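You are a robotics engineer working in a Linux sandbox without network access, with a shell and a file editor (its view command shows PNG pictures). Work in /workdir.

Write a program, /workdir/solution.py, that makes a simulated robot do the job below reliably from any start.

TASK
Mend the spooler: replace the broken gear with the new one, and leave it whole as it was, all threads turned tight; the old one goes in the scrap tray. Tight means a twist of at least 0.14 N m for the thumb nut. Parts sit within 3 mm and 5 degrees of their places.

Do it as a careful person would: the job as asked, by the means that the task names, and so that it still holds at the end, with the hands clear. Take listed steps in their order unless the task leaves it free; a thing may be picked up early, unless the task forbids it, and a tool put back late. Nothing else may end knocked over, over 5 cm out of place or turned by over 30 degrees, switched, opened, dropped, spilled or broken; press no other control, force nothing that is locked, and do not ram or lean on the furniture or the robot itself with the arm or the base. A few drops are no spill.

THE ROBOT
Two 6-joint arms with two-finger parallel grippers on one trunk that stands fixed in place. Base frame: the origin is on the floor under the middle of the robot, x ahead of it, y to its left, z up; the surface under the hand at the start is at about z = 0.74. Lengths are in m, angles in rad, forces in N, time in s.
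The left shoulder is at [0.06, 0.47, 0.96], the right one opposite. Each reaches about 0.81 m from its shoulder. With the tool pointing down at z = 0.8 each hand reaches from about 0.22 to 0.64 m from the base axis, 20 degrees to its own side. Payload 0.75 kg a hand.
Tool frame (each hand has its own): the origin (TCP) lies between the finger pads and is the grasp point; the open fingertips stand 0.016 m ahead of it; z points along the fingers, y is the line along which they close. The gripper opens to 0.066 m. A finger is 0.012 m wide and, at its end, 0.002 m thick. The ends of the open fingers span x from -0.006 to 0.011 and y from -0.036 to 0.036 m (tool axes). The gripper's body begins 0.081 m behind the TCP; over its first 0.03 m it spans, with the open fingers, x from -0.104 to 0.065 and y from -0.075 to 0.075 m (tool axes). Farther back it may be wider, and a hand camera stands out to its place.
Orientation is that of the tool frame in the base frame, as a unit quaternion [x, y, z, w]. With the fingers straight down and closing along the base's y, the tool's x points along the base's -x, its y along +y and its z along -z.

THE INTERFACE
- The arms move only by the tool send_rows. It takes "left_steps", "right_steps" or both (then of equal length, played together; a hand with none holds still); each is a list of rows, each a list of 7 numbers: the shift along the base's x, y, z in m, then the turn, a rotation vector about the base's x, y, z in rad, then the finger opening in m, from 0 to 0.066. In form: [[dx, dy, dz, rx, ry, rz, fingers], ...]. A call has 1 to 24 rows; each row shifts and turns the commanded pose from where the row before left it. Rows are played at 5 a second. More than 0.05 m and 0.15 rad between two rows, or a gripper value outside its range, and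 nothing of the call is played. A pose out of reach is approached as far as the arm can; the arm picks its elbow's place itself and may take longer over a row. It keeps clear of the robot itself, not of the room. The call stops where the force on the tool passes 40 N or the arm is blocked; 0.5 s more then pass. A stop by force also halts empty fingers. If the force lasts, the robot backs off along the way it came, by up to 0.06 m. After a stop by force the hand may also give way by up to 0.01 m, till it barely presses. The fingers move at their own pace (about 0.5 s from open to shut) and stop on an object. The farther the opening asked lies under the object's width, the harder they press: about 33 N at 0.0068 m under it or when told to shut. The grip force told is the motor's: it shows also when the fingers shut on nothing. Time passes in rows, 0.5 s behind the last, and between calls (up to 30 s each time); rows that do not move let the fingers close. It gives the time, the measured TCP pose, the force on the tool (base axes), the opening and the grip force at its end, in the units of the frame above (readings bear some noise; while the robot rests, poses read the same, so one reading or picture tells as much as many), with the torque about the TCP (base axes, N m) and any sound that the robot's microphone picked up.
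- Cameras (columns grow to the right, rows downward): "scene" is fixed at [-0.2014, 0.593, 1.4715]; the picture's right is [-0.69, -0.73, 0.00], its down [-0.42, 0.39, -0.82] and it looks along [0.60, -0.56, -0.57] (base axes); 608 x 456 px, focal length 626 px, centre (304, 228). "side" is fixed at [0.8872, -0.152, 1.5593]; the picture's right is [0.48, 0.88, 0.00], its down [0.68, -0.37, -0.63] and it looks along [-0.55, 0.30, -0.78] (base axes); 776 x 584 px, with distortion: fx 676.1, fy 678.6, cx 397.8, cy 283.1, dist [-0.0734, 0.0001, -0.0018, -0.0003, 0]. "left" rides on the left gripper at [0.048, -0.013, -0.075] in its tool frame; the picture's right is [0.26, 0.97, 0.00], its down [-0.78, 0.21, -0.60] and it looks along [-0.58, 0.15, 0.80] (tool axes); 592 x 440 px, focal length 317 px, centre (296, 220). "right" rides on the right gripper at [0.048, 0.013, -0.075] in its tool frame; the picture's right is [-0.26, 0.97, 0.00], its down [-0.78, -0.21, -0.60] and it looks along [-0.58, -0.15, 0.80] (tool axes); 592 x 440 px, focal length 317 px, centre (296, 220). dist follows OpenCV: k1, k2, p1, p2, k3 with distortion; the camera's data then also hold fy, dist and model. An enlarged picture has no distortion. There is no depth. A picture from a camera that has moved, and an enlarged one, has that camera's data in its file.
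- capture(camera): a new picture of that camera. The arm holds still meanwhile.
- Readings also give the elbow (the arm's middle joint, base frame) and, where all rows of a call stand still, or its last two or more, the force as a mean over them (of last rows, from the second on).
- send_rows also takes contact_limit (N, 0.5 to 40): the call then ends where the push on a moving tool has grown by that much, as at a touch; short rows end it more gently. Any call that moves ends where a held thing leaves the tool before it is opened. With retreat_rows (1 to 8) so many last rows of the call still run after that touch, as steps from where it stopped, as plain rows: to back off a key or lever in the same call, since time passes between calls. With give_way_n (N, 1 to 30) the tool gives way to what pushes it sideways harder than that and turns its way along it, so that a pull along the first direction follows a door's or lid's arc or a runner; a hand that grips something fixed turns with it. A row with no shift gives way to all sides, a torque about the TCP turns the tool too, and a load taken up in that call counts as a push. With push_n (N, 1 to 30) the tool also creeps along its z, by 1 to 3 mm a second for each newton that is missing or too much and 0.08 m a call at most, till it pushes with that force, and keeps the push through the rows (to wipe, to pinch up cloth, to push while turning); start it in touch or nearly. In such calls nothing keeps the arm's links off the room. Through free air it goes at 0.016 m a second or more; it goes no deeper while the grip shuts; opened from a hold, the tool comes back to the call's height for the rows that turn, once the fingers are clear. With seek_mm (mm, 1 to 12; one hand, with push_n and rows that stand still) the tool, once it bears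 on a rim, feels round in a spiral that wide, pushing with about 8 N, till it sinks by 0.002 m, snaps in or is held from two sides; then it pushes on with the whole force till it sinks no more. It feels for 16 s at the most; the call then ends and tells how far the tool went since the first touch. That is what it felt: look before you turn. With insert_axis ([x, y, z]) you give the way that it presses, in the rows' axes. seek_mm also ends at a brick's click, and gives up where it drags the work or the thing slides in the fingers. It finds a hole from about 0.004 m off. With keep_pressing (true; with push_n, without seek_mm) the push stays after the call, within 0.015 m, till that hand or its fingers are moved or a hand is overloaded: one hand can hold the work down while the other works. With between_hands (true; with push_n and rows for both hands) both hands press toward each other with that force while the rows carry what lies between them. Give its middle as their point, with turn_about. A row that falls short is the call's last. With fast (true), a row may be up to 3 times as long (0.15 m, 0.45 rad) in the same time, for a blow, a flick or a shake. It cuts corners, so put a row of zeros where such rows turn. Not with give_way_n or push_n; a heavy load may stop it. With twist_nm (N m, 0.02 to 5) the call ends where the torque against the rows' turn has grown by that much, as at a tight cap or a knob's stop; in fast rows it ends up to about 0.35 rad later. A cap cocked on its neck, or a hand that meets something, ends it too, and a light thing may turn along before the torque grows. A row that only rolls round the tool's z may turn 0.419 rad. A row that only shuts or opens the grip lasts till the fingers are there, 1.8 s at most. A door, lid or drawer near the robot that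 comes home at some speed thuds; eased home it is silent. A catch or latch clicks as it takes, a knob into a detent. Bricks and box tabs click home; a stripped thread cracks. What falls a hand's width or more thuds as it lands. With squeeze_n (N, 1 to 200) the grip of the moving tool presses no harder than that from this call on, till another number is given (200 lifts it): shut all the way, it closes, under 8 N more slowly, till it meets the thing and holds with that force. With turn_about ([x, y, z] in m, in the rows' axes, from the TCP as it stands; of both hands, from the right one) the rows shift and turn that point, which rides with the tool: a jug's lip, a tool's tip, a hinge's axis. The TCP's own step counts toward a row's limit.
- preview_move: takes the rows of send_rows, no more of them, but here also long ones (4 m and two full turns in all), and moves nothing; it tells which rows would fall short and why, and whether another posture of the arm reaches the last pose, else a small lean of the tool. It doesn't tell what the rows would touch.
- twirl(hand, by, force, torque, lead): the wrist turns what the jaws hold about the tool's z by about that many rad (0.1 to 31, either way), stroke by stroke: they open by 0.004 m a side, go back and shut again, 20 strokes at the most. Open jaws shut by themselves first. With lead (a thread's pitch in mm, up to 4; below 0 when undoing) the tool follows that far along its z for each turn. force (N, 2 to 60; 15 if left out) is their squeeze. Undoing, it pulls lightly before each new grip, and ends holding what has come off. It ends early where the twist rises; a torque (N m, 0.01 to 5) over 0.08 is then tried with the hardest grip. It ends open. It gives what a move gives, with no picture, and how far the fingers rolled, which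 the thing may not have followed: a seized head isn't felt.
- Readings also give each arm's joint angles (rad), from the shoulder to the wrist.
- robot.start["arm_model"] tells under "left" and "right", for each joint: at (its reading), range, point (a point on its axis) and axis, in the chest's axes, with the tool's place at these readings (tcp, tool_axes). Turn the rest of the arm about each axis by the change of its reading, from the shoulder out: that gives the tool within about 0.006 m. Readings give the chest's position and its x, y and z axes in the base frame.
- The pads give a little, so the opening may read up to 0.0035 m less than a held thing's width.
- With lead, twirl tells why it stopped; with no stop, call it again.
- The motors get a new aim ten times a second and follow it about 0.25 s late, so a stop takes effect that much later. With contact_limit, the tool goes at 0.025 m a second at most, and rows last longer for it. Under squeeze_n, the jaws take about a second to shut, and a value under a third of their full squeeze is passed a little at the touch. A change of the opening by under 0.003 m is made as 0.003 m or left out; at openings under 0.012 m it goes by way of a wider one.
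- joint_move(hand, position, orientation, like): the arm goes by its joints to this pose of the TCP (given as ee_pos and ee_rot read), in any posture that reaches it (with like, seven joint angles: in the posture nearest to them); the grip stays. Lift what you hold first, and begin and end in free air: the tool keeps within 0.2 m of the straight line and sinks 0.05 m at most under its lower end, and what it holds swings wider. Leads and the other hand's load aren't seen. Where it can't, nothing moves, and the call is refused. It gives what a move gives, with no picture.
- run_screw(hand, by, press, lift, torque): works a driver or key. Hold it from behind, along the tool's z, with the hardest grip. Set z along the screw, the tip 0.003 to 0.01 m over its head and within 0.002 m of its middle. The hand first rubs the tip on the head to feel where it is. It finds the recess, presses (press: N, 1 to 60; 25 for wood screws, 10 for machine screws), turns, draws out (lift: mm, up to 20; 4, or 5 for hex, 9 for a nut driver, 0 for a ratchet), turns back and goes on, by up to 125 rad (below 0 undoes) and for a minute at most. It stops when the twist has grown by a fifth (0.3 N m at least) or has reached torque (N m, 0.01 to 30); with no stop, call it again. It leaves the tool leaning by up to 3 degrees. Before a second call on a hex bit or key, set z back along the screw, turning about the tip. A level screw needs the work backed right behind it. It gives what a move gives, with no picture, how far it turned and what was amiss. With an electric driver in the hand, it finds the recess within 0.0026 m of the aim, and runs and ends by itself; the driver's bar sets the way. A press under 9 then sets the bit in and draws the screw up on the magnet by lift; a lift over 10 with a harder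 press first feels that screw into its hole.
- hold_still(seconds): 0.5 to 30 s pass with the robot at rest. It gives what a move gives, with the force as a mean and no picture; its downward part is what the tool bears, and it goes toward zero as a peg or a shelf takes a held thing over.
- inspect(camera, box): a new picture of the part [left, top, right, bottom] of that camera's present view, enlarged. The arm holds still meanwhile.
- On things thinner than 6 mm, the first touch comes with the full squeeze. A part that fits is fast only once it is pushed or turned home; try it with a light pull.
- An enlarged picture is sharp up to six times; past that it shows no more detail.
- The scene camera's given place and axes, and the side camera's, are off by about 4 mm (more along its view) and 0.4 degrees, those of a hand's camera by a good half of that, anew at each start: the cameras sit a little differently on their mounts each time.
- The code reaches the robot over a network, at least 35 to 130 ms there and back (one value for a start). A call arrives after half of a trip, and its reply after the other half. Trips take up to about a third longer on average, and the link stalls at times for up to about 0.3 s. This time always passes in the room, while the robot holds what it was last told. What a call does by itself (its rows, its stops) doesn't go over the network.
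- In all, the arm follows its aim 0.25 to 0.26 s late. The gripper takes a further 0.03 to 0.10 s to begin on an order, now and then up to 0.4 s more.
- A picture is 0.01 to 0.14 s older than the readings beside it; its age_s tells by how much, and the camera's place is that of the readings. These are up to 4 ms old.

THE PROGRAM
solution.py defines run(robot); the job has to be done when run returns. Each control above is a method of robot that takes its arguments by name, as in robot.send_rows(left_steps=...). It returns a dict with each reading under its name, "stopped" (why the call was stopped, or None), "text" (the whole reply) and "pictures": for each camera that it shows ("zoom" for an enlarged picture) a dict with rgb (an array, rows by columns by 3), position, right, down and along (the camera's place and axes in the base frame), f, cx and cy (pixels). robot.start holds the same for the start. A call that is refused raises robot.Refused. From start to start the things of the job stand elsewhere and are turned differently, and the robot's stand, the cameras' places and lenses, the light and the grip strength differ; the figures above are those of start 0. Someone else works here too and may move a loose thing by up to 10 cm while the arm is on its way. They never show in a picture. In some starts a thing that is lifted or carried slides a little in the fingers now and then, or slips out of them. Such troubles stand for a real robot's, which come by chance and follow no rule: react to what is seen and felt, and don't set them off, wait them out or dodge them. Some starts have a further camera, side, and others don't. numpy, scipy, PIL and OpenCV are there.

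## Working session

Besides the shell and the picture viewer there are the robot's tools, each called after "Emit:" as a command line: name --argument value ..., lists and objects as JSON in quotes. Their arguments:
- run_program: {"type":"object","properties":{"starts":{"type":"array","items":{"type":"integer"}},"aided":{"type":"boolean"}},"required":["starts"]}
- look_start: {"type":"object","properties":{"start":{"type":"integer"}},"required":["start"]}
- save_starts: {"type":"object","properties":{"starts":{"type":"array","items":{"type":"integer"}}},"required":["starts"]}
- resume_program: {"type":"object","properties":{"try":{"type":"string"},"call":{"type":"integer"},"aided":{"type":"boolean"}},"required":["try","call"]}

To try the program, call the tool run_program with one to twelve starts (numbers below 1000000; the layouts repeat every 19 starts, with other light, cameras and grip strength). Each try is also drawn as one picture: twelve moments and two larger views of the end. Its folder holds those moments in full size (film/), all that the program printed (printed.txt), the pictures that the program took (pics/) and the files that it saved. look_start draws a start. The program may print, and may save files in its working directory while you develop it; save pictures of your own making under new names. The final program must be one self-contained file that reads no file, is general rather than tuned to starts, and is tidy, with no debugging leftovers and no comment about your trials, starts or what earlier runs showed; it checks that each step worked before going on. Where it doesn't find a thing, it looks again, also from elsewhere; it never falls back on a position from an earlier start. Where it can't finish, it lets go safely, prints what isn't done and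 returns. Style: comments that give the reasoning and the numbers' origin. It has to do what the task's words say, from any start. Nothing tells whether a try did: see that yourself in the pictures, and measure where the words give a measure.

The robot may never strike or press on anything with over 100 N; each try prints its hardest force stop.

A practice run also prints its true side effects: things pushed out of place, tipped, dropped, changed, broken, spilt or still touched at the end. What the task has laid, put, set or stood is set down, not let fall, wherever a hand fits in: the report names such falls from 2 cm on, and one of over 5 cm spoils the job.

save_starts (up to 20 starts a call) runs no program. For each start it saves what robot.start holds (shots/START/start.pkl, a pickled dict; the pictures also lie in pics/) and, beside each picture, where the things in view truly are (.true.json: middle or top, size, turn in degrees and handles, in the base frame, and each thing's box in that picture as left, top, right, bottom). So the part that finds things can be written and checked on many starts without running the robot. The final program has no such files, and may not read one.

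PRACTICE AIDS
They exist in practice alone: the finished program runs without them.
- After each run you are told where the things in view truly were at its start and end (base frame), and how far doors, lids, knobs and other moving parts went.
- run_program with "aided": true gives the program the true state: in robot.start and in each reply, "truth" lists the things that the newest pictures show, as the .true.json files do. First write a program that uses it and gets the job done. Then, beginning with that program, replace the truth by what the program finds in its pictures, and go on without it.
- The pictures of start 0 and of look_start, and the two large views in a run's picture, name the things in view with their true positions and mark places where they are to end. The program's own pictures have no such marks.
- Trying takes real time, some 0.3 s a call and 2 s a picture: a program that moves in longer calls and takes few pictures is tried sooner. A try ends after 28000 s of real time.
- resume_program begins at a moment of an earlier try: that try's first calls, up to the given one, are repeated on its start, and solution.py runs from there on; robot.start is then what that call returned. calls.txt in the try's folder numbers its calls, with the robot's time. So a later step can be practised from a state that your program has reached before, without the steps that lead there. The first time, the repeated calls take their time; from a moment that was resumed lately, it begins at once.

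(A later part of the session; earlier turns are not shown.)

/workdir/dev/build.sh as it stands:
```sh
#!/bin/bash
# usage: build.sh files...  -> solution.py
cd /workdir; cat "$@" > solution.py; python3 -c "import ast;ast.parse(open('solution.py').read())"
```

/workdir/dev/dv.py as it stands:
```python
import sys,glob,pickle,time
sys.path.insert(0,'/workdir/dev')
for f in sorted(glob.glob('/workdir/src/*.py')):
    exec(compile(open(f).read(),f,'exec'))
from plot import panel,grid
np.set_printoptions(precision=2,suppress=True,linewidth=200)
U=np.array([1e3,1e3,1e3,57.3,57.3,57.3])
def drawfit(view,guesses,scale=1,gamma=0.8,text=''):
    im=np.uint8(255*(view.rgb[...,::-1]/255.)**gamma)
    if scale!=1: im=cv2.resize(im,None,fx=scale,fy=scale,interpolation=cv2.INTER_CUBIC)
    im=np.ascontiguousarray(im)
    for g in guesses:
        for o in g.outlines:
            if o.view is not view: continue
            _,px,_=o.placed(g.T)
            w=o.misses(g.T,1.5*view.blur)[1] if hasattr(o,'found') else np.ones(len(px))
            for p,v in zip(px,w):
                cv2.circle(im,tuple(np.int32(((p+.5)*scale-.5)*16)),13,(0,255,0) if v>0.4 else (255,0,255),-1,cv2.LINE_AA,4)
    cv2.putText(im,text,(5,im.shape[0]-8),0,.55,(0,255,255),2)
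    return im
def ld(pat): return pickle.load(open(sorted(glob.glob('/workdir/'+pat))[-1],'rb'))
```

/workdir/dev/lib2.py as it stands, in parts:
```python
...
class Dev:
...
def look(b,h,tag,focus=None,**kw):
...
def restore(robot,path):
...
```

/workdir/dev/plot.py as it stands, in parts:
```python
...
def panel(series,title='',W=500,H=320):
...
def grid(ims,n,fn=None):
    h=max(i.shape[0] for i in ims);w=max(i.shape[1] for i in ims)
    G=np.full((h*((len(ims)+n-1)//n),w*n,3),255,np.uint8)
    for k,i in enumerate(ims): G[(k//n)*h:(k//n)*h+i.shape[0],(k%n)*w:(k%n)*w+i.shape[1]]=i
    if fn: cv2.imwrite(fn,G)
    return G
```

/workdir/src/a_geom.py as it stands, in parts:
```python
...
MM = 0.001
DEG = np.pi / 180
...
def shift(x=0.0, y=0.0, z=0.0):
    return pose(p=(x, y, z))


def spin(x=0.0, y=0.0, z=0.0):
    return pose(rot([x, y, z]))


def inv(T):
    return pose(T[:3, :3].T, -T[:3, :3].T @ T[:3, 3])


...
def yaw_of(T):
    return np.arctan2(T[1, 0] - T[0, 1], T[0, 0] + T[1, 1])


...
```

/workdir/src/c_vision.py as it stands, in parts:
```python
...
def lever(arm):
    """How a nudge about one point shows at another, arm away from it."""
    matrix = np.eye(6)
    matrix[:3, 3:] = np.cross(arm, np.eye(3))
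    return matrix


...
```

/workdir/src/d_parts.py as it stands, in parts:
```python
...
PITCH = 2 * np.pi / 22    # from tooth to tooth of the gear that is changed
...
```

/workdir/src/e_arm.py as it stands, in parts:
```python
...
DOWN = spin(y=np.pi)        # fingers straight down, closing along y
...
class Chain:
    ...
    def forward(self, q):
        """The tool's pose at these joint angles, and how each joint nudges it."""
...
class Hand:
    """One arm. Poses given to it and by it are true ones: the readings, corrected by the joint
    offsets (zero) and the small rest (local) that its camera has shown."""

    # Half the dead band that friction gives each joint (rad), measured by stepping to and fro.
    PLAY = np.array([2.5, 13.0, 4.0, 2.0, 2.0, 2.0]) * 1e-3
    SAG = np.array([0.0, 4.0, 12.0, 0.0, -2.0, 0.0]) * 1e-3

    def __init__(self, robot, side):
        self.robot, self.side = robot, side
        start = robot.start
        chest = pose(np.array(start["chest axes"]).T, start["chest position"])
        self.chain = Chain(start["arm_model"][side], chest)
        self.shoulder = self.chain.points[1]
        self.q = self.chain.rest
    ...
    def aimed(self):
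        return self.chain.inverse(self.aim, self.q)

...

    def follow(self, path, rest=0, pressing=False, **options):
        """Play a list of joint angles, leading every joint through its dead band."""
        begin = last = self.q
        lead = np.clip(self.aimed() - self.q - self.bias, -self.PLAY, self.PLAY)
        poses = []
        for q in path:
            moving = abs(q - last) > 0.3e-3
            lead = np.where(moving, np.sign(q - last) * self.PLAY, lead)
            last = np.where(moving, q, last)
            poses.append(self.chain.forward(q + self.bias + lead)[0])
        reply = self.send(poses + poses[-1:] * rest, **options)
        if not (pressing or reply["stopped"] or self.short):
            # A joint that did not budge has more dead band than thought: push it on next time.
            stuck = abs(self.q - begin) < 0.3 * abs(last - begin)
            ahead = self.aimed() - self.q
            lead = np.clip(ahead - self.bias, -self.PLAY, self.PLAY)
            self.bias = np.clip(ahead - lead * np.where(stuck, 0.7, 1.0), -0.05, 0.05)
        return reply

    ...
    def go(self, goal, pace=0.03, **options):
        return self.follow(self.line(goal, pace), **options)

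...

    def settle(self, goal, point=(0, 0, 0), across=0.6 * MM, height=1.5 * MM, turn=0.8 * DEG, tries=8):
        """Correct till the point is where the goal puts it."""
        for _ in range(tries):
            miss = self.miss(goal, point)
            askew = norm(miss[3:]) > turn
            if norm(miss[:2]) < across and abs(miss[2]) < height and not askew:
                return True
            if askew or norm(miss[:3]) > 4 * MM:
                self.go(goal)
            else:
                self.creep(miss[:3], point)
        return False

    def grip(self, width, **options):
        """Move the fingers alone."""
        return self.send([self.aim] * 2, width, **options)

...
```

Emit:
resume_program --try "020_start8" --call 306 --aided true

```text
start 8: the program ran to its end; ended at 444 s after 96 calls; force stops 0; side effects: sp idler is still touched; picture: runs/021_start8/film.png
truly, at the start (base frame, m): crank gear middle [0.37, 0.122, 0.773], turned -90.0 degrees; spindle gear middle [0.37, 0.026, 0.773], turned -90.0 degrees; new gear middle [0.225, 0.051, 0.746], turned -61.0 degrees; gear cover middle [0.37, 0.082, 0.773], turned -90.0 degrees; thumb nut middle [0.37, 0.064, 0.782], turned -90.0 degrees; spooler crank middle [0.37, 0.145, 0.805], turned -90.0 degrees; winding cone middle [0.37, 0.026, 0.826], turned -90.0 degrees; broken gear middle [0.37, 0.064, 0.762], turned -82.0 degrees; scrap tray top [0.244, 0.302, 0.744], turned -66.0 degrees; leaflet middle [0.589, 0.182, 0.873], turned -92.0 degrees; scrap tray middle [0.244, 0.302, 0.755], turned -66.0 degrees
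truly, at the end (base frame, m): crank gear middle [0.37, 0.122, 0.773], turned -89.0 degrees; spindle gear middle [0.37, 0.026, 0.773], turned -90.0 degrees; new gear middle [0.371, 0.064, 0.781], turned 17.0 degrees; gear cover middle [0.392, 0.358, 0.743], turned -90.0 degrees; thumb nut middle [0.279, 0.108, 0.746], turned -70.0 degrees; spooler crank middle [0.28, 0.198, 0.762], turned -91.0 degrees; winding cone middle [0.261, -0.035, 0.788], turned -90.0 degrees; broken gear middle [0.247, 0.302, 0.75], turned -58.0 degrees; scrap tray top [0.249, 0.304, 0.744], turned -65.0 degrees; leaflet middle [0.589, 0.182, 0.873], turned -92.0 degrees; scrap tray middle [0.249, 0.304, 0.755], turned -65.0 degrees
ilt': 1}
[376] look hover plate 0.64/412 [-0.24 -0.13 -0.04  0.01 -0.02 -0.01] | crank 0.59/647 spindle 0.65/512 new 0.52/593
      focus new gear [ 0.   -0.01  0.01  0.02  0.03  0.01] sd [0.09 0.06 0.14 0.27 0.28 0.11]
settle hover False 8 [ 0.72 -2.43  5.96  0.2   0.27 -0.21]
time_s: 425.7
left_ee_pos: [0.3687, 0.0619, 0.775]
left_ee_rot: [0.724, 0.689, -0.024, 0.008]
left_ft_force: [10.4, -8.1, 3.2]
left_mean force: [0.79, 0.11, 5.3]
left_wrist_torque: [0.08, 0.05, -0.03]
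left_grip_width: 0.042
left_grasp_force: 33.0
left_joint angles: [0.904, 0.775, 0.0, 1.351, 0.054, 0.997, -0.745]
left_elbow: [0.2161, 0.2708, 1.1331]
right_ee_pos: [0.2797, -0.4496, 1.0025]
right_ee_rot: [0.0, 1.0, 0.0, 0.004]
right_ft_force: [0.4, 0.7, 0.5]
right_mean force: [-0.02, 0.03, 0.05]
right_wrist_torque: [0.02, 0.02, -0.03]
right_grip_width: 0.0659
right_grasp_force: 0.1
right_joint a
[-0.97 -0.55  0.86 -0.93 -0.88  0.69]
[387] look down plate 0.67/405 [-0.04  0.17 -0.   -0.05  0.07  0.08] | crank 0.67/897 spindle 0.69/666 new 0.55/575
      focus new gear [-0.03  0.02 -0.12 -0.02 -0.41  0.12] sd [0.1  0.07 0.14 0.29 0.27 0.11]
   truth new gear {'centre': [0.37, 0.064, 0.762], 'yaw': 17.0, 'tilt': 1}
[390] look hover plate 0.66/448 [ 0.18 -0.21 -0.03  0.01  0.04 -0.07] | crank 0.60/666 spindle 0.64/496 new 0.53/605
      focus new gear [ 0.06  0.01  0.03 -0.08  0.35  0.01] sd [0.09 0.06 0.14 0.27 0.28 0.11]
settle hover False 8 [0.34 1.03 3.32 0.98 0.79 0.38]
   [399] stopped: stopped in row 3 (left hand): it sank and bears again, or is held from two sides; the comm
time_s: 442.4
left_ee_pos: [0.3693, 0.061, 0.7746]
left_ee_rot: [0.728, 0.685, -0.028, -0.035]
left_ft_force: [0.5, -0.6, 6.4]
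left_mean force: [1.18, -0.84, 6.85]
left_wrist_torque: [0.09, 0.01, -0.02]
left_grip_width: 0.042
left_grasp_force: 33.0
left_joint angles: [0.899, 0.834, 0.0, 1.236, 0.068, 1.136, -0.763]
left_elbow: [0.2228, 0.265, 1.1172]
right_ee_pos: [0.2797, -0.4496, 1.0025]
right_ee_rot: [0.0, 1.0, 0.0, 0.004]
right_ft_force: [0.4, -0.6, -0.6]
right_mean force: [-0.04, 0.07, -0.08]
right_wrist_torque: [-0.01, -0.03, 0.01]
right_grip_width: 0.0659
right_grasp_force: 0.0
right_jo
[-0.96 -0.1   0.25  2.5   2.61  0.14]
[401] look down plate 0.63/399 [ 0.14  0.06  0.58 -0.02  0.02  0.05] | crank 0.62/839 spindle 0.69/689 new 0.57/585
      focus new gear [-0.14 -0.02 -0.49 -0.49 -0.74  0.29] sd [0.1  0.07 0.14 0.28 0.27 0.11]
   truth new gear {'centre': [0.37, 0.064, 0.762], 'yaw': 16.0, 'tilt': 3}
```

```bash
cd /workdir; grep -v "^left_\|^right_" runs/021_start8/printed.txt | cut -c1-260 | head -120
```

```text
[309] look hover plate 0.65/442 [-0.05  0.16  0.15 -0.01  0.01 -0.  ] | crank 0.60/559 spindle 0.63/337 new 0.53/601
      focus new gear [ 0.02 -0.01 -0.01  0.01  0.07 -0.01] sd [0.09 0.06 0.14 0.28 0.29 0.11]
--- step 2
   -2.0 [-0.48  0.22 22.31  0.33  0.26  0.1 ] dq [ 1.15  3.27  2.77  2.13 -3.04 -0.32] F [-0.6  0.6  0.3]
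   -2.0 [-0.73  0.6  20.32  0.44  0.38  0.06] dq [-0.22  4.03 -0.26  0.46 -0.91 -1.26] F [-1.3  1.9  0.5]
   -2.0 [-0.36  0.42 17.62  0.57  0.47  0.06] dq [-0.34  7.86 -5.03 -0.06 -0.05 -0.2 ] F [-1.9  1.8  1.5]
   -2.0 [-0.28  0.55 15.02  0.71  0.52  0.05] dq [ 0.02  6.08 -1.97 -0.82 -1.76  0.13] F [-2.5  2.2  1.3]
   -2.0 [ 0.    0.13 13.63  0.65  0.48  0.04] dq [ 0.05  3.32 -1.21  0.02 -3.22 -0.03] F [-2.1  2.3  2.2]
   -2.0 [ 0.02 -0.29 13.32  0.62  0.46  0.03] dq [ 0.44  1.19 -1.18  0.11 -0.66  0.17] F [-4.   4.6  2.9]
   -2.0 [-0.28 -0.49 13.32  0.62  0.48  0.01] dq [ 0.6  -0.03  0.07  0.23  0.02  0.25] F [-4.7  3.9  3.9]
   -2.0 [-0.39 -0.6  13.22  0.62  0.47  0.  ] dq [ 0.37  0.22 -0.07 -0.2  -0.16  0.23] F [-4.79  4.61  4.26]
--- step 2
   -2.0 [ 1.06  0.04 22.21  0.14 -0.03 -0.06] dq [-1.34 -1.2  -0.33 -2.62  0.82 -1.92] F [-0.8  1.6 -0.1]
   -2.0 [ 0.52 -0.06 20.91  0.13  0.09 -0.05] dq [ 0.22  2.31  0.46  1.99 -1.58 -0.43] F [-1.9  2.3  0.6]
   -2.0 [ 0.84 -0.37 19.83  0.14 -0.02 -0.09] dq [ 0.57  2.51 -0.78 -1.87 -2.89  0.69] F [0.2 1.9 1.7]
   -2.0 [-0.59  0.84 16.04  0.54  0.3  -0.25] dq [ 0.7   7.14  0.59  0.27  1.32 -2.24] F [-1.1  0.6  0.6]
   0.0 [-1.54  1.26 14.36  0.81  0.46 -0.13] dq [ 1.2   3.88 -1.07 -0.6   2.57  3.67] F [-2.2  1.3  0.7]
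   0.0 [-0.53 -0.59 13.63  0.68  0.38 -0.14] dq [ 0.56  6.09 -9.24  0.16  0.54  0.3 ] F [-2.6  3.   1.6]
   -2.0 [-0.32 -0.87 13.36  0.73  0.36 -0.16] dq [ 0.33  2.   -2.86 -0.89  1.38  0.4 ] F [-5.4  5.8  5.7]
   -2.0 [-0.32 -0.86 13.35  0.77  0.39 -0.16] dq [-0.03  0.54 -1.02  0.04  1.29  0.01] F [-5.4  6.1  6.2]
[331] look hover plate 0.66/425 [ 0.15 -0.02  0.01 -0.    0.    0.01] | crank 0.60/566 spindle 0.63/408 new 0.53/595
      focus new gear [ 0.02 -0.02 -0.06  0.06 -0.03  0.08] sd [0.09 0.06 0.14 0.28 0.3  0.11]
--- step 3
   -3.0 [-0.03 -1.17 20.53 -0.1   0.09 -0.14] dq [ 0.83 -1.5   6.23  5.59 -7.58 -2.15] F [ 0.  -1.1  0.6]
   -3.0 [-0.04  0.14 18.16  0.23  0.17 -0.05] dq [-0.59  4.6   0.11 -2.57  0.67  2.19] F [-1.8  0.1  1.2]
   -3.0 [-0.03  1.77 14.39  0.56  0.42 -0.03] dq [-1.91  7.61 -0.39 -0.1  -0.   -1.51] F [-2.4  3.   1.9]
   0.0 [ 0.16  1.58 14.39  0.53  0.39 -0.01] dq [ 0.01  0.37 -0.75 -0.19 -0.3   0.56] F [-2.9  3.2  2.3]
   0.0 [ 0.59  0.4  14.38  0.43  0.3   0.02] dq [ 0.8   2.2  -4.32 -0.24 -0.21  1.46] F [-3.2  4.2  4.5]
   0.0 [ 0.77 -0.03 14.38  0.59  0.42  0.03] dq [ 0.23  3.83 -7.46  0.04  7.05  0.24] F [-2.   3.7  5.7]
   0.0 [ 0.91 -1.08 14.38  0.43  0.27 -0.19] dq [ 1.23  0.23 -0.53 -0.51 -3.54 -2.21] F [ 0.9 -1.7 -0.5]
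   0.0 [-0.8  -0.99 14.18  0.46  0.32 -0.33] dq [ 2.37 -2.44  5.58  0.51 -2.11 -0.43] F [ 2.9 -2.5 -1.2]
   -3.0 [-0.94  0.12 10.61  0.77  0.51 -0.32] dq [-0.84  7.74 -1.45 -0.68  0.04 -0.33] F [-1.   1.5  1.2]
   -3.0 [-1.2   0.18  7.11  0.93  0.65 -0.33] dq [ 0.24  8.19 -2.68  0.24 -1.94 -0.02] F [-0.5  1.6  1.1]
   -3.0 [-1.09 -0.2   2.74  1.17  0.85 -0.33] dq [ 0.19 13.02 -8.87  0.27  1.27 -0.  ] F [-2.   2.7  2.1]
--- step 3
   -3.0 [-0.05 -1.06 19.85 -0.11  0.02 -0.06] dq [-0.89  0.06  0.32  2.15 -8.66 -3.06] F [-0.7  1.6  1.4]
   -3.0 [-0.92 -0.08 15.37  0.4   0.39 -0.07] dq [ 0.35 11.37 -5.04 -0.44  4.65  0.25] F [-0.9  2.2  0.3]
   0.0 [-0.35  0.33 13.87  0.45  0.44 -0.14] dq [-1.48  3.57 -1.26  0.34 -1.11 -2.77] F [-2.4  3.5  1.1]
   -3.0 [-0.7   0.03 10.01  0.99  0.77 -0.19] dq [  1.39  14.69 -13.95  -1.3   10.22   1.12] F [-1.5 -0.1  0.7]
   -3.0 [-0.9   0.18  5.11  1.11  0.92 -0.18] dq [-0.23 10.51 -1.94  0.95 -5.19 -0.51] F [-2.3  3.   0.9]
[353] look hover plate 0.68/426 [-0.12  0.05  0.08 -0.01 -0.01 -0.  ] | crank 0.59/588 spindle 0.63/451 new 0.52/598
      focus new gear [-0.01 -0.01  0.03  0.01  0.02  0.05] sd [0.09 0.06 0.14 0.28 0.29 0.11]
--- step 1.5
   -1.5 [-0.33 -0.92 19.49  0.39  0.13 -0.08] dq [ 5.9  -1.35  3.23 -1.55 -5.09  7.59] F [-0.8  1.1  2.1]
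   -1.5 [-0.12 -1.26 19.39  0.3   0.06 -0.09] dq [ 0.09 -0.02  0.43 -0.03 -2.56  0.02] F [-0.2  0.8 -0.1]
--- step 1.5
   -1.5 [ 0.19  0.73 21.36  0.26  0.16 -0.07] dq [ 0.5  -0.46 -1.29  1.86 -0.31 -0.17] F [-0.9  1.5 -0.8]
   -1.5 [ 0.1  -1.1  21.25 -0.03 -0.05 -0.16] dq [ 2.22  0.31 -0.25  0.21 -6.26  0.58] F [-1.1  1.7  0.6]
[362] look hover plate 0.66/462 [ 0.07 -0.    0.07  0.    0.01  0.02] | crank 0.59/609 spindle 0.63/435 new 0.52/590
      focus new gear [ 0.02  0.02 -0.01 -0.06  0.06 -0.01] sd [0.09 0.06 0.14 0.28 0.3  0.11]
settle hover False 8 [ 0.72  0.57  0.25  0.27  0.02 -0.37]
time_s: 399.0
[-1.55  1.84 14.19 -1.05 -0.73  0.62]
[373] look down plate 0.64/410 [-0.04 -0.12  0.18 -0.01 -0.   -0.  ] | crank 0.60/666 spindle 0.66/517 new 0.53/596
      focus new gear [-0.08  0.06  0.04 -0.17 -0.11  0.06] sd [0.09 0.06 0.14 0.27 0.28 0.11]
   truth new gear {'centre': [0.369, 0.066, 0.776], 'yaw': 17.0, 'tilt': 1}
[376] look hover plate 0.64/412 [-0.24 -0.13 -0.04  0.01 -0.02 -0.01] | crank 0.59/647 spindle 0.65/512 new 0.52/593
      focus new gear [ 0.   -0.01  0.01  0.02  0.03  0.01] sd [0.09 0.06 0.14 0.27 0.28 0.11]
settle hover False 8 [ 0.72 -2.43  5.96  0.2   0.27 -0.21]
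time_s: 425.7
[-0.97 -0.55  0.86 -0.93 -0.88  0.69]
[387] look down plate 0.67/405 [-0.04  0.17 -0.   -0.05  0.07  0.08] | crank 0.67/897 spindle 0.69/666 new 0.55/575
      focus new gear [-0.03  0.02 -0.12 -0.02 -0.41  0.12] sd [0.1  0.07 0.14 0.29 0.27 0.11]
   truth new gear {'centre': [0.37, 0.064, 0.762], 'yaw': 17.0, 'tilt': 1}
[390] look hover plate 0.66/448 [ 0.18 -0.21 -0.03  0.01  0.04 -0.07] | crank 0.60/666 spindle 0.64/496 new 0.53/605
      focus new gear [ 0.06  0.01  0.03 -0.08  0.35  0.01] sd [0.09 0.06 0.14 0.27 0.28 0.11]
settle hover False 8 [0.34 1.03 3.32 0.98 0.79 0.38]
   [399] stopped: stopped in row 3 (left hand): it sank and bears again, or is held from two sides; the comm
time_s: 442.4
[-0.96 -0.1   0.25  2.5   2.61  0.14]
[401] look down plate 0.63/399 [ 0.14  0.06  0.58 -0.02  0.02  0.05] | crank 0.62/839 spindle 0.69/689 new 0.57/585
      focus new gear [-0.14 -0.02 -0.49 -0.49 -0.74  0.29] sd [0.1  0.07 0.14 0.28 0.27 0.11]
   truth new gear {'centre': [0.37, 0.064, 0.762], 'yaw': 16.0, 'tilt': 3}
```

```bash
cd /workdir; grep -n "seek\|felt\|spiral\|touch" runs/021_start8/printed.txt | cut -c1-400; python3 - <<'E'
import re
s=open('src/e_arm.py').read()
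s=s.replace("def follow(self, path, rest=0, pressing=False, **options):","def follow(self, path, rest=0, pressing=False, load=0.0, **options):")
s=s.replace("poses.append(self.chain.forward(q + self.bias + lead)[0])","poses.append(self.chain.forward(q + self.bias + lead + load)[0])")
s=s.replace('''    def settle(self''','''    def wiggle(self, goal, point, sink, force, radius, twist=0.0, rows=8):
        """Bear down with about this force while the point circles the goal's axis."""
        T, jacobian = self.chain.forward(self.q + self.zero)
        J = lever(T[:3, :3] @ point) @ jacobian
        scale = np.repeat([1, 0.2], 3)
        solve = np.linalg.solve((J.T * scale ** 2) @ J + 0.01 ** 2 * np.eye(6), J.T * scale ** 2)
        miss, path = self.miss(goal, point), []
        for k in range(1, rows + 1):
            a = 2 * np.pi * k / max(rows - 1, 1)
            circle = np.array([radius * np.cos(a), radius * np.sin(a), 0, 0, 0, twist * np.sin(2 * a)])
            step = miss + circle * (k < rows)
            step[2] = max(miss[2], -sink * min(1, 2 * k / rows))
            path.append(self.q + solve @ step)
        return self.follow(path, pressing=True, load=-force * J[2] / self.STIFFNESS)

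    def settle(self''')
s=s.replace("    SAG = np","    STIFFNESS = np.array([43, 265, 227, 78, 37, 10.4])\n    SAG = np")
open('src/e_arm.py','w').write(s)
E
cat > dev/exp9.py <<'E'
def run(robot):
    robot=Dev(robot);b=restore(robot,'/workdir/runs/020_start8/mark_gear.pkl');h=b.hands[0];t=b.new
    goal=lambda z:b.B@shift(z=z)@spin(z=round((-90*DEG-(yaw_of(inv(t.grip)@DOWN)))/PITCH)*PITCH)@inv(t.grip)
    pt=t.grip[:3,3];L=[]
    for k,(off,f,rad) in enumerate([((0,0),3,0),((0,0),3,0),((1,-1),3,1.5),((-1.5,1.5),3,1.5),((1.5,1.5),3,1.5),((1.5,-1.5),3,2.5),((-1.5,-1.5),3,2.5),((0,0),0,1.5),((0,0),3,1),((0,0),6,1)]):
        h.go(goal(.042))
        if k%3==0: look(b,h,'hover',t);pt=t.grip[:3,3]
        O=shift(off[0]*MM,off[1]*MM,0)
        settle(h,O@goal(.036),'hover',pt,across=.8*MM,tries=4)
        G=goal(.018);print('--- ',off,f,rad)
        h.wiggle(O@G,pt,.007,0,0,rows=3);print('  ',-h.miss(goal(.016),pt)*U,'F',h.force)
        for i in range(7):
            r=h.wiggle(G,pt,.003,f,rad*MM,rows=8 if rad else 2)
            m=h.miss(goal(.016),pt);print('  ',-m*U,'F',h.force,'lag',(h.aimed()-h.q)*1e3)
            L.append((h.aimed()-h.q,h.chain.forward(h.q)[1],h.force,r['left_wrist_torque']))
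            if -m[2]<.005: break
        h.go(goal(.040),pace=.005,pressing=True)
    pickle.dump(L,open('L.pkl','wb'))
E
dev/build.sh src/*.py dev/lib2.py dev/exp9.py
```

```text
(no output)
```

Emit:
resume_program --try "020_start8" --call 306 --aided true

```text
start 8: the program ran to its end; ended at 474 s after 108 calls; force stops 0; side effects: sp idler is still touched; picture: runs/022_start8/film.png
truly, at the start (base frame, m): crank gear middle [0.37, 0.122, 0.773], turned -90.0 degrees; spindle gear middle [0.37, 0.026, 0.773], turned -90.0 degrees; new gear middle [0.225, 0.051, 0.746], turned -61.0 degrees; gear cover middle [0.37, 0.082, 0.773], turned -90.0 degrees; thumb nut middle [0.37, 0.064, 0.782], turned -90.0 degrees; spooler crank middle [0.37, 0.145, 0.805], turned -90.0 degrees; winding cone middle [0.37, 0.026, 0.826], turned -90.0 degrees; broken gear middle [0.37, 0.064, 0.762], turned -82.0 degrees; scrap tray top [0.244, 0.302, 0.744], turned -66.0 degrees; leaflet middle [0.589, 0.182, 0.873], turned -92.0 degrees; scrap tray middle [0.244, 0.302, 0.755], turned -66.0 degrees
truly, at the end (base frame, m): crank gear middle [0.37, 0.122, 0.773], turned -89.0 degrees; spindle gear middle [0.37, 0.026, 0.773], turned -90.0 degrees; new gear middle [0.371, 0.065, 0.786], turned 17.0 degrees; gear cover middle [0.392, 0.358, 0.743], turned -90.0 degrees; thumb nut middle [0.279, 0.108, 0.746], turned -70.0 degrees; spooler crank middle [0.28, 0.198, 0.762], turned -91.0 degrees; winding cone middle [0.261, -0.035, 0.788], turned -90.0 degrees; broken gear middle [0.247, 0.302, 0.75], turned -58.0 degrees; scrap tray top [0.249, 0.304, 0.744], turned -65.0 degrees; leaflet middle [0.589, 0.182, 0.873], turned -92.0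 degrees; scrap tray middle [0.249, 0.304, 0.755], turned -65.0 degrees
-8.45  20.5    4.96]
[376] look hover plate 0.66/444 [ 0.09  0.01  0.05 -0.    0.01 -0.  ] | crank 0.60/589 spindle 0.64/397 new 0.53/595
      focus new gear [ 0.01 -0.01 -0.03  0.    0.01  0.13] sd [0.09 0.06 0.14 0.28 0.29 0.11]
settle hover True 1 [ 0.57 -0.23 -1.16 -0.2  -0.09 -0.03]
---  (-1.5, -1.5) 3 2.5
   [-1.46 -1.79 14.87  0.11 -0.    0.08] F [-0.3  0.3  0.6]
   [-0.93 -0.12  6.95  0.21  0.23  0.06] F [ 4.1 -3.4 -2.7] lag [ -5.63 -30.6  -20.8   -7.25  21.32   2.11]
   [-0.93 -0.13  0.36  0.06  0.03 -0.21] F [ 2.9 -3.4 -1.7] lag [ -6.25 -25.45 -25.91  -9.68  25.4    5.24]
settle hover False 4 [ 0.41 -0.45  1.57  0.03 -0.05  0.31]
---  (0, 0) 0 1.5
   [-0.05 -0.82 14.44 -0.23 -0.21 -0.24] F [ 1.6 -0.8  0.3]
   [-0.15 -0.46 14.21 -0.21  0.08 -0.34] F [ 2.6 -1.7 -1.6] lag [ -3.16 -22.43 -26.17  -7.17  21.     9.  ]
   [-0.17 -0.95 14.15 -0.1  -0.09 -0.1 ] F [ 1.3 -2.1 -0.6] lag [ -5.31 -23.09 -24.2   -6.95  20.     0.51]
   [-0.8   0.01 11.49  0.09 -0.03 -0.21] F [ 3.3 -3.6 -1. ] lag [ -5.6  -26.42 -27.72  -5.48  23.58   1.65]
   [-1.13 -0.26  9.12 -0.22  0.12  0.07] F [ 2.5 -2.8 -2.3] lag [ -4.17 -24.07 -31.18  -7.91  27.46   1.29]
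   [-0.73 -0.62  7.26  0.05 -0.01 -0.28] F [ 1.9 -2.6 -1.7] lag [ -6.04 -26.44 -24.54  -6.33  20.69   2.74]
   [-0.98 -0.02  4.24 -0.03  0.15 -0.25] F [ 1.9 -4.  -1.4] lag [ -4.35 -26.98 -28.01  -6.04  24.18   5.72]
settle hover True 2 [-0.03  0.68  0.65  0.07  0.11  0.02]
---  (0, 0) 3 1
   [-0.89 -0.06 12.47  0.15  0.04 -0.07] F [-0.7  0.5  1.2]
   [-1.14 -0.04  5.87  0.15  0.19  0.05] F [ 3.4 -3.8 -1.6] lag [ -4.09 -23.18 -24.47  -7.36  25.76   1.86]
   [-1.11 -0.22  0.22  0.15 -0.1  -0.01] F [ 3.2 -3.3  0.4] lag [ -5.96 -19.9  -27.34  -6.69  28.41  -1.42]
[404] look hover plate 0.65/457 [ 0.05 -0.1   0.12  0.    0.01  0.  ] | crank 0.59/612 spindle 0.63/427 new 0.52/590
      focus new gear [ 0.01 -0.    0.   -0.    0.07  0.13] sd [0.09 0.06 0.14 0.28 0.3  0.11]
settle hover False 4 [ 1.25 -2.18  2.43 -0.33 -0.45  0.27]
---  (0, 0) 6 1
   [ 0.96 -0.8  14.36 -0.42 -0.27  0.25] F [0.6 0.3 4.8]
   [ 0.87 -0.51 14.4  -0.15 -0.2   0.27] F [ 3.3 -3.4  2.9] lag [ -5.77 -12.51 -16.24  -5.16  19.54  -2.76]
   [ 0.64 -0.44 14.35 -0.5  -0.28  0.27] F [ 3.7 -4.2  4.2] lag [ -4.92  -8.18 -25.07  -4.17  29.52  -0.39]
   [-1.11  0.19  9.22  0.14  0.03  0.11] F [ 4.8 -5.3 -0.7] lag [ -7.98 -20.89 -19.73  -5.29  24.88  -2.21]
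   [-1.36 -0.07  3.28  0.11  0.29  0.06] F [ 3.7 -4.5 -2.9] lag [ -6.98 -24.07 -16.7   -5.92  22.28   2.2 ]
```

```bash
cd /workdir; cat runs/022_start8/printed.txt | cut -c1-200 | grep -v focus
```

```text
[309] look hover plate 0.66/456 [ 0.11  0.05  0.16 -0.01  0.    0.02] | crank 0.60/555 spindle 0.68/307 new 0.53/603
settle hover True 2 [ 0.3  -0.11  1.43  0.07  0.01 -0.06]
---  (0, 0) 3 0
   [ 0.33 -0.18 14.17 -0.36 -0.3   0.03] F [ 0.5 -0.7  0.6]
   [-0.95  0.06 10.29  0.05  0.09  0.01] F [-1.8  0.5  1.6] lag [-11.58   3.69 -36.24  -3.22  29.9   -6.38]
   [-0.45 -0.37  7.41  0.01 -0.05 -0.04] F [-1.4  0.8  1.6] lag [-12.11   4.94 -34.92  -5.43  25.21  -6.89]
   [-0.67 -0.04  3.95 -0.23  0.12 -0.35] F [-0.3  0.4  1.2] lag [ -9.98   6.14 -36.44  -7.19  30.13   3.76]
settle hover False 4 [ 0.87 -1.07  1.96 -0.39 -0.09  0.11]
---  (0, 0) 3 0
   [ 0.   -0.44 16.51 -0.23 -0.32 -0.15] F [0.  0.9 1.1]
   [-0.03 -0.44 16.29 -0.25 -0.29 -0.13] F [-0.3  0.6  1.3] lag [ -8.52   7.6  -42.84  -2.65  33.87  -1.4 ]
   [-0.02 -0.34 16.07 -0.24 -0.26 -0.18] F [-0.7  0.5 -0.1] lag [ -8.28   7.5  -42.62  -2.98  33.25   0.11]
   [-0.23 -0.53 15.88 -0.25 -0.25 -0.19] F [-0.4  1.1  0.9] lag [ -8.76   7.45 -42.44  -3.17  33.09   3.6 ]
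   [-0.23 -0.43 15.78 -0.23 -0.25 -0.18] F [0.  0.6 0.5] lag [ -8.65   7.7  -42.57  -3.13  32.72   3.64]
   [-0.23 -0.43 15.59 -0.23 -0.24 -0.19] F [-0.9  0.7  0.8] lag [ -8.66   7.48 -42.5   -3.13  32.77   3.65]
   [-0.33 -0.33 15.49 -0.21 -0.23 -0.19] F [0.  0.5 1.3] lag [ -8.69   7.82 -42.81  -3.14  32.34   3.65]
   [-0.24 -0.32 15.2  -0.21 -0.23 -0.18] F [-0.6  0.6  0.2] lag [ -8.56   7.32 -42.55  -3.09  32.56   3.71]
settle hover False 4 [-0.59  0.4   1.33  0.06  0.01 -0.24]
---  (1, -1) 3 1.5
   [ 0.98 -2.26 16.39 -0.3  -0.32 -0.14] F [-0.5  0.9  1.1]
   [ 0.49 -0.09 14.97 -0.16  0.01  0.16] F [ 1.4 -1.5 -1.4] lag [ -3.05 -22.4  -32.79  -5.17  27.47   1.94]
   [ 1.23  0.05 14.39 -0.02 -0.08  0.15] F [ 2.4 -3.2 -1. ] lag [ -2.92 -22.67 -29.09  -6.05  22.85   0.66]
   [ 1.29 -0.3  14.46 -0.17 -0.03  0.04] F [ 2.6 -1.4  0.4] lag [ -2.27 -21.45 -28.98  -4.7   22.97   4.61]
   [ 1.19 -0.16 14.47 -0.09 -0.02  0.02] F [ 3.2 -4.6  0. ] lag [ -2.57 -21.76 -28.61  -7.85  21.89   4.18]
   [ 1.35 -0.29 14.59 -0.08 -0.15  0.05] F [ 0.9 -1.1 -0.5] lag [ -3.33 -21.38 -28.93  -5.54  22.99   1.76]
   [ 1.4  -0.73 14.55 -0.22 -0.06  0.03] F [ 3.  -4.  -0.9] lag [ -2.57 -22.12 -28.08  -4.81  23.97   4.47]
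   [ 1.64 -0.81 14.47 -0.1  -0.11  0.05] F [ 3.4 -3.3 -0.4] lag [ -3.08 -23.69 -25.13  -6.66  21.41   2.62]
[347] look hover plate 0.67/490 [-0.08  0.05 -0.09  0.    0.01  0.  ] | crank 0.60/572 spindle 0.66/333 new 0.53/600
settle hover True 2 [-0.11  0.25  0.5   0.35  0.16 -0.05]
---  (-1.5, 1.5) 3 1.5
   [-1.96  1.71 14.3   0.24 -0.28  0.06] F [-2.2  3.8  7.8]
   [-0.96  0.21  6.95  0.12  0.02 -0.28] F [ 4.8 -7.5 -0.8] lag [ -4.95 -18.22 -25.94  -6.82  34.94   7.86]
   [-1.21  0.03  0.47  0.29  0.   -0.18] F [ 4.3 -5.2  0.8] lag [ -6.4  -18.08 -22.85  -4.46  29.66   3.34]
settle hover True 2 [ 0.08  0.78 -1.4  -0.19 -0.17 -0.3 ]
---  (1.5, 1.5) 3 1.5
   [ 1.58 -0.16 15.01 -0.12 -0.03  0.12] F [ 0.1 -0.5  2.2]
   [ 1.61 -0.11 14.03  0.04 -0.   -0.01] F [ 0.9 -1.   2.4] lag [ -3.27 -13.73 -24.5   -8.54  16.66   7.31]
   [ 1.58 -0.38 14.01  0.05  0.08  0.01] F [ 0.  -0.6  3.6] lag [ -3.25 -13.31 -21.64  -5.62  12.3    7.55]
   [ 1.87 -0.78 14.24 -0.06 -0.24 -0.22] F [-0.2 -0.6  5.7] lag [ -4.62 -11.05 -25.12  -5.96  18.41   8.19]
   [ 1.81 -0.94 14.21 -0.04 -0.07  0.26] F [0.8 0.1 3.2] lag [ -3.97 -13.24 -21.75  -4.41  15.28   1.87]
   [ 1.9  -1.12 14.2  -0.23 -0.1   0.24] F [0.8 0.2 4.9] lag [ -3.34 -11.78 -24.56  -6.36  19.58   3.73]
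   [ 1.8  -1.07 14.26  0.05 -0.34  0.12] F [-0.8  1.9  4.6] lag [ -6.11 -12.33 -23.25  -3.09  17.42  -0.58]
   [ 1.76 -1.22 14.19 -0.06  0.05  0.25] F [ 0.6 -1.1  3.7] lag [ -3.54 -14.57 -19.33  -6.66  13.21   3.65]
settle hover True 2 [0.6  0.39 0.92 0.14 0.02 0.02]
---  (1.5, -1.5) 3 2.5
   [ 1.5  -1.75 14.1  -0.1  -0.06  0.1 ] F [-4.5  3.3 10. ]
   [ 1.61 -1.45 14.25 -0.19 -0.43  0.07] F [ 2.9 -3.1  4.4] lag [ -6.57 -10.43 -21.52  -4.48  22.18   0.75]
   [-0.98 -0.1   5.81  0.3   0.4   0.23] F [ 3.2 -5.3 -0.7] lag [ -6.24 -28.4  -19.21  -7.93  22.4    2.08]
   [-0.54 -0.58  0.34  0.23  0.13 -0.11] F [ 2.4 -4.2  1.5] lag [ -7.42 -22.36 -19.77  -8.45  20.5    4.96]
[376] look hover plate 0.66/444 [ 0.09  0.01  0.05 -0.    0.01 -0.  ] | crank 0.60/589 spindle 0.64/397 new 0.53/595
settle hover True 1 [ 0.57 -0.23 -1.16 -0.2  -0.09 -0.03]
---  (-1.5, -1.5) 3 2.5
   [-1.46 -1.79 14.87  0.11 -0.    0.08] F [-0.3  0.3  0.6]
   [-0.93 -0.12  6.95  0.21  0.23  0.06] F [ 4.1 -3.4 -2.7] lag [ -5.63 -30.6  -20.8   -7.25  21.32   2.11]
   [-0.93 -0.13  0.36  0.06  0.03 -0.21] F [ 2.9 -3.4 -1.7] lag [ -6.25 -25.45 -25.91  -9.68  25.4    5.24]
settle hover False 4 [ 0.41 -0.45  1.57  0.03 -0.05  0.31]
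---  (0, 0) 0 1.5
   [-0.05 -0.82 14.44 -0.23 -0.21 -0.24] F [ 1.6 -0.8  0.3]
   [-0.15 -0.46 14.21 -0.21  0.08 -0.34] F [ 2.6 -1.7 -1.6] lag [ -3.16 -22.43 -26.17  -7.17  21.     9.  ]
   [-0.17 -0.95 14.15 -0.1  -0.09 -0.1 ] F [ 1.3 -2.1 -0.6] lag [ -5.31 -23.09 -24.2   -6.95  20.     0.51]
   [-0.8   0.01 11.49  0.09 -0.03 -0.21] F [ 3.3 -3.6 -1. ] lag [ -5.6  -26.42 -27.72  -5.48  23.58   1.65]
   [-1.13 -0.26  9.12 -0.22  0.12  0.07] F [ 2.5 -2.8 -2.3] lag [ -4.17 -24.07 -31.18  -7.91  27.46   1.29]
   [-0.73 -0.62  7.26  0.05 -0.01 -0.28] F [ 1.9 -2.6 -1.7] lag [ -6.04 -26.44 -24.54  -6.33  20.69   2.74]
   [-0.98 -0.02  4.24 -0.03  0.15 -0.25] F [ 1.9 -4.  -1.4] lag [ -4.35 -26.98 -28.01  -6.04  24.18   5.72]
settle hover True 2 [-0.03  0.68  0.65  0.07  0.11  0.02]
---  (0, 0) 3 1
   [-0.89 -0.06 12.47  0.15  0.04 -0.07] F [-0.7  0.5  1.2]
   [-1.14 -0.04  5.87  0.15  0.19  0.05] F [ 3.4 -3.8 -1.6] lag [ -4.09 -23.18 -24.47  -7.36  25.76   1.86]
   [-1.11 -0.22  0.22  0.15 -0.1  -0.01] F [ 3.2 -3.3  0.4] lag [ -5.96 -19.9  -27.34  -6.69  28.41  -1.42]
[404] look hover plate 0.65/457 [ 0.05 -0.1   0.12  0.    0.01  0.  ] | crank 0.59/612 spindle 0.63/427 new 0.52/590
settle hover False 4 [ 1.25 -2.18  2.43 -0.33 -0.45  0.27]
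---  (0, 0) 6 1
   [ 0.96 -0.8  14.36 -0.42 -0.27  0.25] F [0.6 0.3 4.8]
   [ 0.87 -0.51 14.4  -0.15 -0.2   0.27] F [ 3.3 -3.4  2.9] lag [ -5.77 -12.51 -16.24  -5.16  19.54  -2.76]
   [ 0.64 -0.44 14.35 -0.5  -0.28  0.27] F [ 3.7 -4.2  4.2] lag [ -4.92  -8.18 -25.07  -4.17  29.52  -0.39]
   [-1.11  0.19  9.22  0.14  0.03  0.11] F [ 4.8 -5.3 -0.7] lag [ -7.98 -20.89 -19.73  -5.29  24.88  -2.21]
   [-1.36 -0.07  3.28  0.11  0.29  0.06] F [ 3.7 -4.5 -2.9] lag [ -6.98 -24.07 -16.7   -5.92  22.28   2.2 ]
```

```bash
cd /workdir; cat dev/exp6.py dev/exp8.py; ls runs/017_start8 runs/018_start8 runs/019_start0 | head -40; cut -c1-200 runs/019_start0/printed.txt | head -70
```

```text
import pickle
def run(robot):
    h=Hand(robot,'left');o=Hand(robot,'right');o.go(facing([.28,-.45,1.0],0))
    log=[]
    for name,p in (('near',[.33,.33,.87]),('mid',[.36,.14,.87]),('far',[.33,-.03,.87])):
        h.go(facing([.33,.2,.98],-90*DEG));h.go(facing(p,-90*DEG));a0=h.aimed();q0=h.q
        def to(a,tag,rows=1,width=None):
            T=h.chain.forward(a0+a)[0];r=h.send([T]*rows,width)
            log.append((name,tag,r['time_s'],a0+a-q0,h.q-q0,h.force.copy()))
        sc=np.array([.4,1.5,.8,.6,.6,.6])*1e-3
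        for k in range(3): to(0*sc,'hold')
        seq=list(range(1,16))+list(range(14,-16,-1))+list(range(-14,1))
        for k in seq: to(k*sc,'ramp')
        for k in range(2): to(0*sc,'hold',6)
        to(0*sc,'grip',2,0.);to(0*sc,'grip',2,.05);to(0*sc,'grip',2,0.);to(0*sc,'grip',2,.05)
        for k in (10,-10,12,-12,0,16,20,24,12): to(k*sc,'jump')
        pickle.dump(log,open('log.pkl','wb'))
def run(robot):
    robot=Dev(robot);h=Hand(robot,'left');o=Hand(robot,'right');o.go(facing([.28,-.45,1.0],0))
    h.go(facing([.33,.15,.95],-60*DEG))
    def prev(w,*Ts):
        part=[h.aim]+list(Ts);r=robot.preview_move(left_steps=[[*map(float,gap(q,p)),w] for p,q in zip(part,part[1:])])['text']
        m=re.search(r'short by ([\d.]+)',r);return float(m[1]) if m else 0.
    for w in (.066,):
      for hd in (0,-45,-90,-135,-180):
        print('w',w,'hd',hd,'min x at z', [round(.10+prev(w,facing([.33,.15,z],hd*DEG),facing([.10,.15,z],hd*DEG)),3) for z in (.745,.758,.77,.78,.79,.80,.82,.84,.86,.88)])
    for hd,ln in ((0,-20),(0,20),(-180,20),(-180,-20),(-180,40)):
        print('hd',hd,ln,'min x at z', [round(.10+prev(w,facing([.33,.15,z],hd*DEG,ln*DEG),facing([.10,.15,z],hd*DEG,ln*DEG)),3) for z in (.745,.758,.78,.80)])
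    print('w .03',[round(.10+prev(.03,facing([.33,.15,z],-90*DEG),facing([.10,.15,z],-90*DEG)),3) for z in (.758,.78,.8)])
    for k,hd in enumerate((0,-90,-180)):
        h.go(facing([.35,.1,.92],hd*DEG),rest=1)
        for cam in ('scene','side'):
            v=View(robot.capture(camera=cam)['pictures'][cam]);c=v.project(apply(inv(v.camera),[.35,.1,1.0]))
            z=View(robot.inspect(camera=cam,box=[int(max(c[0]-120,0)),int(max(c[1]-90,0)),int(c[0]+120),int(c[1]+90)])['pictures']['zoom'])
            im=np.ascontiguousarray(np.uint8(255*(z.rgb[...,::-1]/255.)**.6))
            for zz in (-.081,-.111):
                P=z.project(apply(inv(z.camera)@h.tool,[[-.104,-.075,zz],[.065,-.075,zz],[.065,.075,zz],[-.104,.075,zz]]));cv2.polylines(im,[np.int32(P)],True,(0,255,0))
            cv2.imwrite('f%04d_0.jpg'%robot.n,im)
runs/017_start8:
calls.txt
f0275_0.jpg
f0279_0.jpg
f0279_1.jpg
f0290_0.jpg
f0290_1.jpg
f0303_0.jpg
f0303_1.jpg
film
film.png
pics
printed.txt
solution.py

runs/018_start8:
calls.txt
film
film.png
printed.txt
solution.py

runs/019_start0:
calls.txt
f0078_0.jpg
f0080_0.jpg
f0083_0.jpg
f0085_0.jpg
f0088_0.jpg
f0090_0.jpg
film
film.png
pics
printed.txt
solution.py
w 0.066 hd 0 min x at z [0.245, 0.24, 0.208, 0.208, 0.205, 0.199, 0.194, 0.19, 0.1, 0.1]
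w 0.066 hd -45 min x at z [0.245, 0.245, 0.244, 0.244, 0.24, 0.234, 0.225, 0.216, 0.1, 0.1]
w 0.066 hd -90 min x at z [0.256, 0.257, 0.242, 0.24, 0.238, 0.237, 0.229, 0.219, 0.1, 0.1]
w 0.066 hd -135 min x at z [0.245, 0.245, 0.24, 0.24, 0.237, 0.233, 0.222, 0.21, 0.1, 0.1]
w 0.066 hd -180 min x at z [0.214, 0.205, 0.205, 0.203, 0.2, 0.196, 0.191, 0.183, 0.1, 0.1]
hd 0 -20 min x at z [0.21, 0.19, 0.194, 0.194]
hd 0 20 min x at z [0.269, 0.269, 0.267, 0.221]
hd -180 20 min x at z [0.189, 0.189, 0.189, 0.189]
hd -180 -20 min x at z [0.326, 0.326, 0.222, 0.216]
hd -180 40 min x at z [0.18, 0.184, 0.193, 0.193]
w .03 [0.257, 0.24, 0.237]
```

```bash
cd /workdir; ls runs/01[0156]*/*.pkl; cat > /tmp/a.py <<'E'
from dv import *
L=pickle.load(open('/workdir/runs/016_start1/log.pkl','rb'))
ims=[]
for name in ('near','mid'):
    R=[l for l in L if l[0]==name and l[1]=='ramp']
    A=np.array([l[3] for l in R])*1e3;Q=np.array([l[4] for l in R])*1e3
    for j in range(6):
        k=np.arange(len(A))
        ims.append(panel([(k,A[:,j]),(k,Q[:,j])],f'{name} j{j}',W=420,H=260))
grid(ims,3,'/tmp/v.png')
E
dev/py /tmp/a.py
```

```text
runs/010_start16/log.pkl
runs/010_start4/log.pkl
runs/010_start8/log.pkl
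runs/011_start8/mark_cone.pkl
runs/011_start8/mark_crank.pkl
runs/011_start8/mark_open.pkl
runs/011_start8/shots.pkl
runs/016_start1/log.pkl
runs/016_start3/log.pkl
```

View /tmp/v.png

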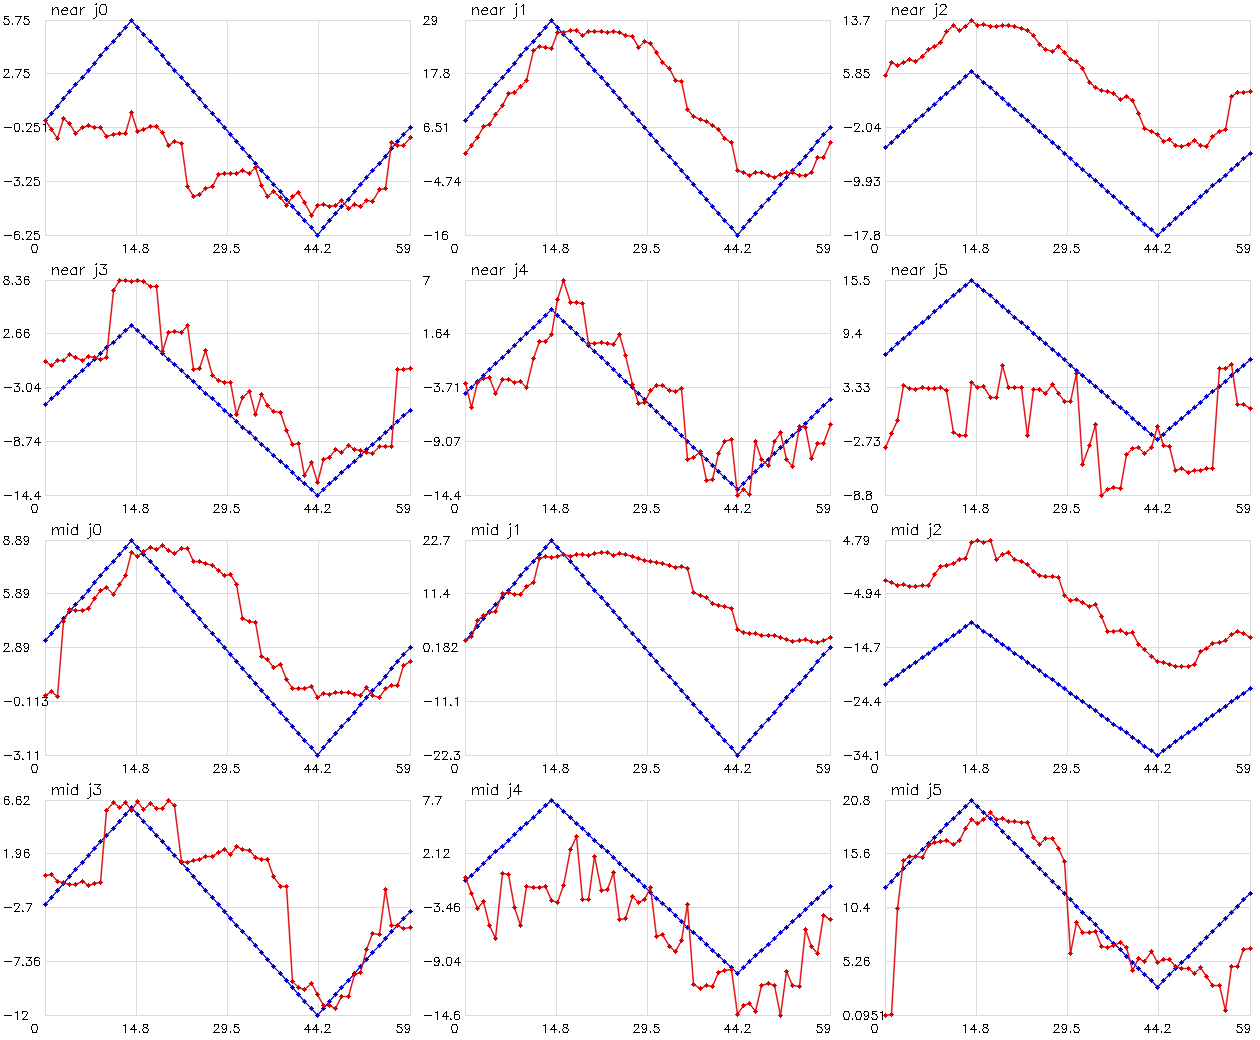

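```bash
cd /workdir; ls runs/021_start8/pics | tail -22; ls runs/021_start8/*.jpg; dev/py - <<'E'
from dv import *
ims=[cv2.imread(f'/workdir/runs/021_start8/f{n}.jpg') for n in ('0309_0','0309_1','0387_0','0387_1')]
ims=[cv2.resize(i,None,fx=1.3,fy=1.3,interpolation=cv2.INTER_CUBIC) for i in ims]
grid(ims,2,'/tmp/v.png')
E
```

```text
407_zoom.json
407_zoom.png
418_left.json
418_left.png
419_zoom.json
419_zoom.png
421_left.json
421_left.png
422_zoom.json
422_zoom.png
433_left.json
433_left.png
434_zoom.json
434_zoom.png
436_left.json
436_left.png
437_zoom.json
437_zoom.png
447_left.json
447_left.png
448_zoom.json
448_zoom.png
runs/021_start8/f0309_0.jpg
runs/021_start8/f0309_1.jpg
runs/021_start8/f0331_0.jpg
runs/021_start8/f0331_1.jpg
runs/021_start8/f0353_0.jpg
runs/021_start8/f0353_1.jpg
runs/021_start8/f0362_0.jpg
runs/021_start8/f0362_1.jpg
runs/021_start8/f0373_0.jpg
runs/021_start8/f0373_1.jpg
runs/021_start8/f0376_0.jpg
runs/021_start8/f0376_1.jpg
runs/021_start8/f0387_0.jpg
runs/021_start8/f0387_1.jpg
runs/021_start8/f0390_0.jpg
runs/021_start8/f0390_1.jpg
runs/021_start8/f0401_0.jpg
runs/021_start8/f0401_1.jpg
```

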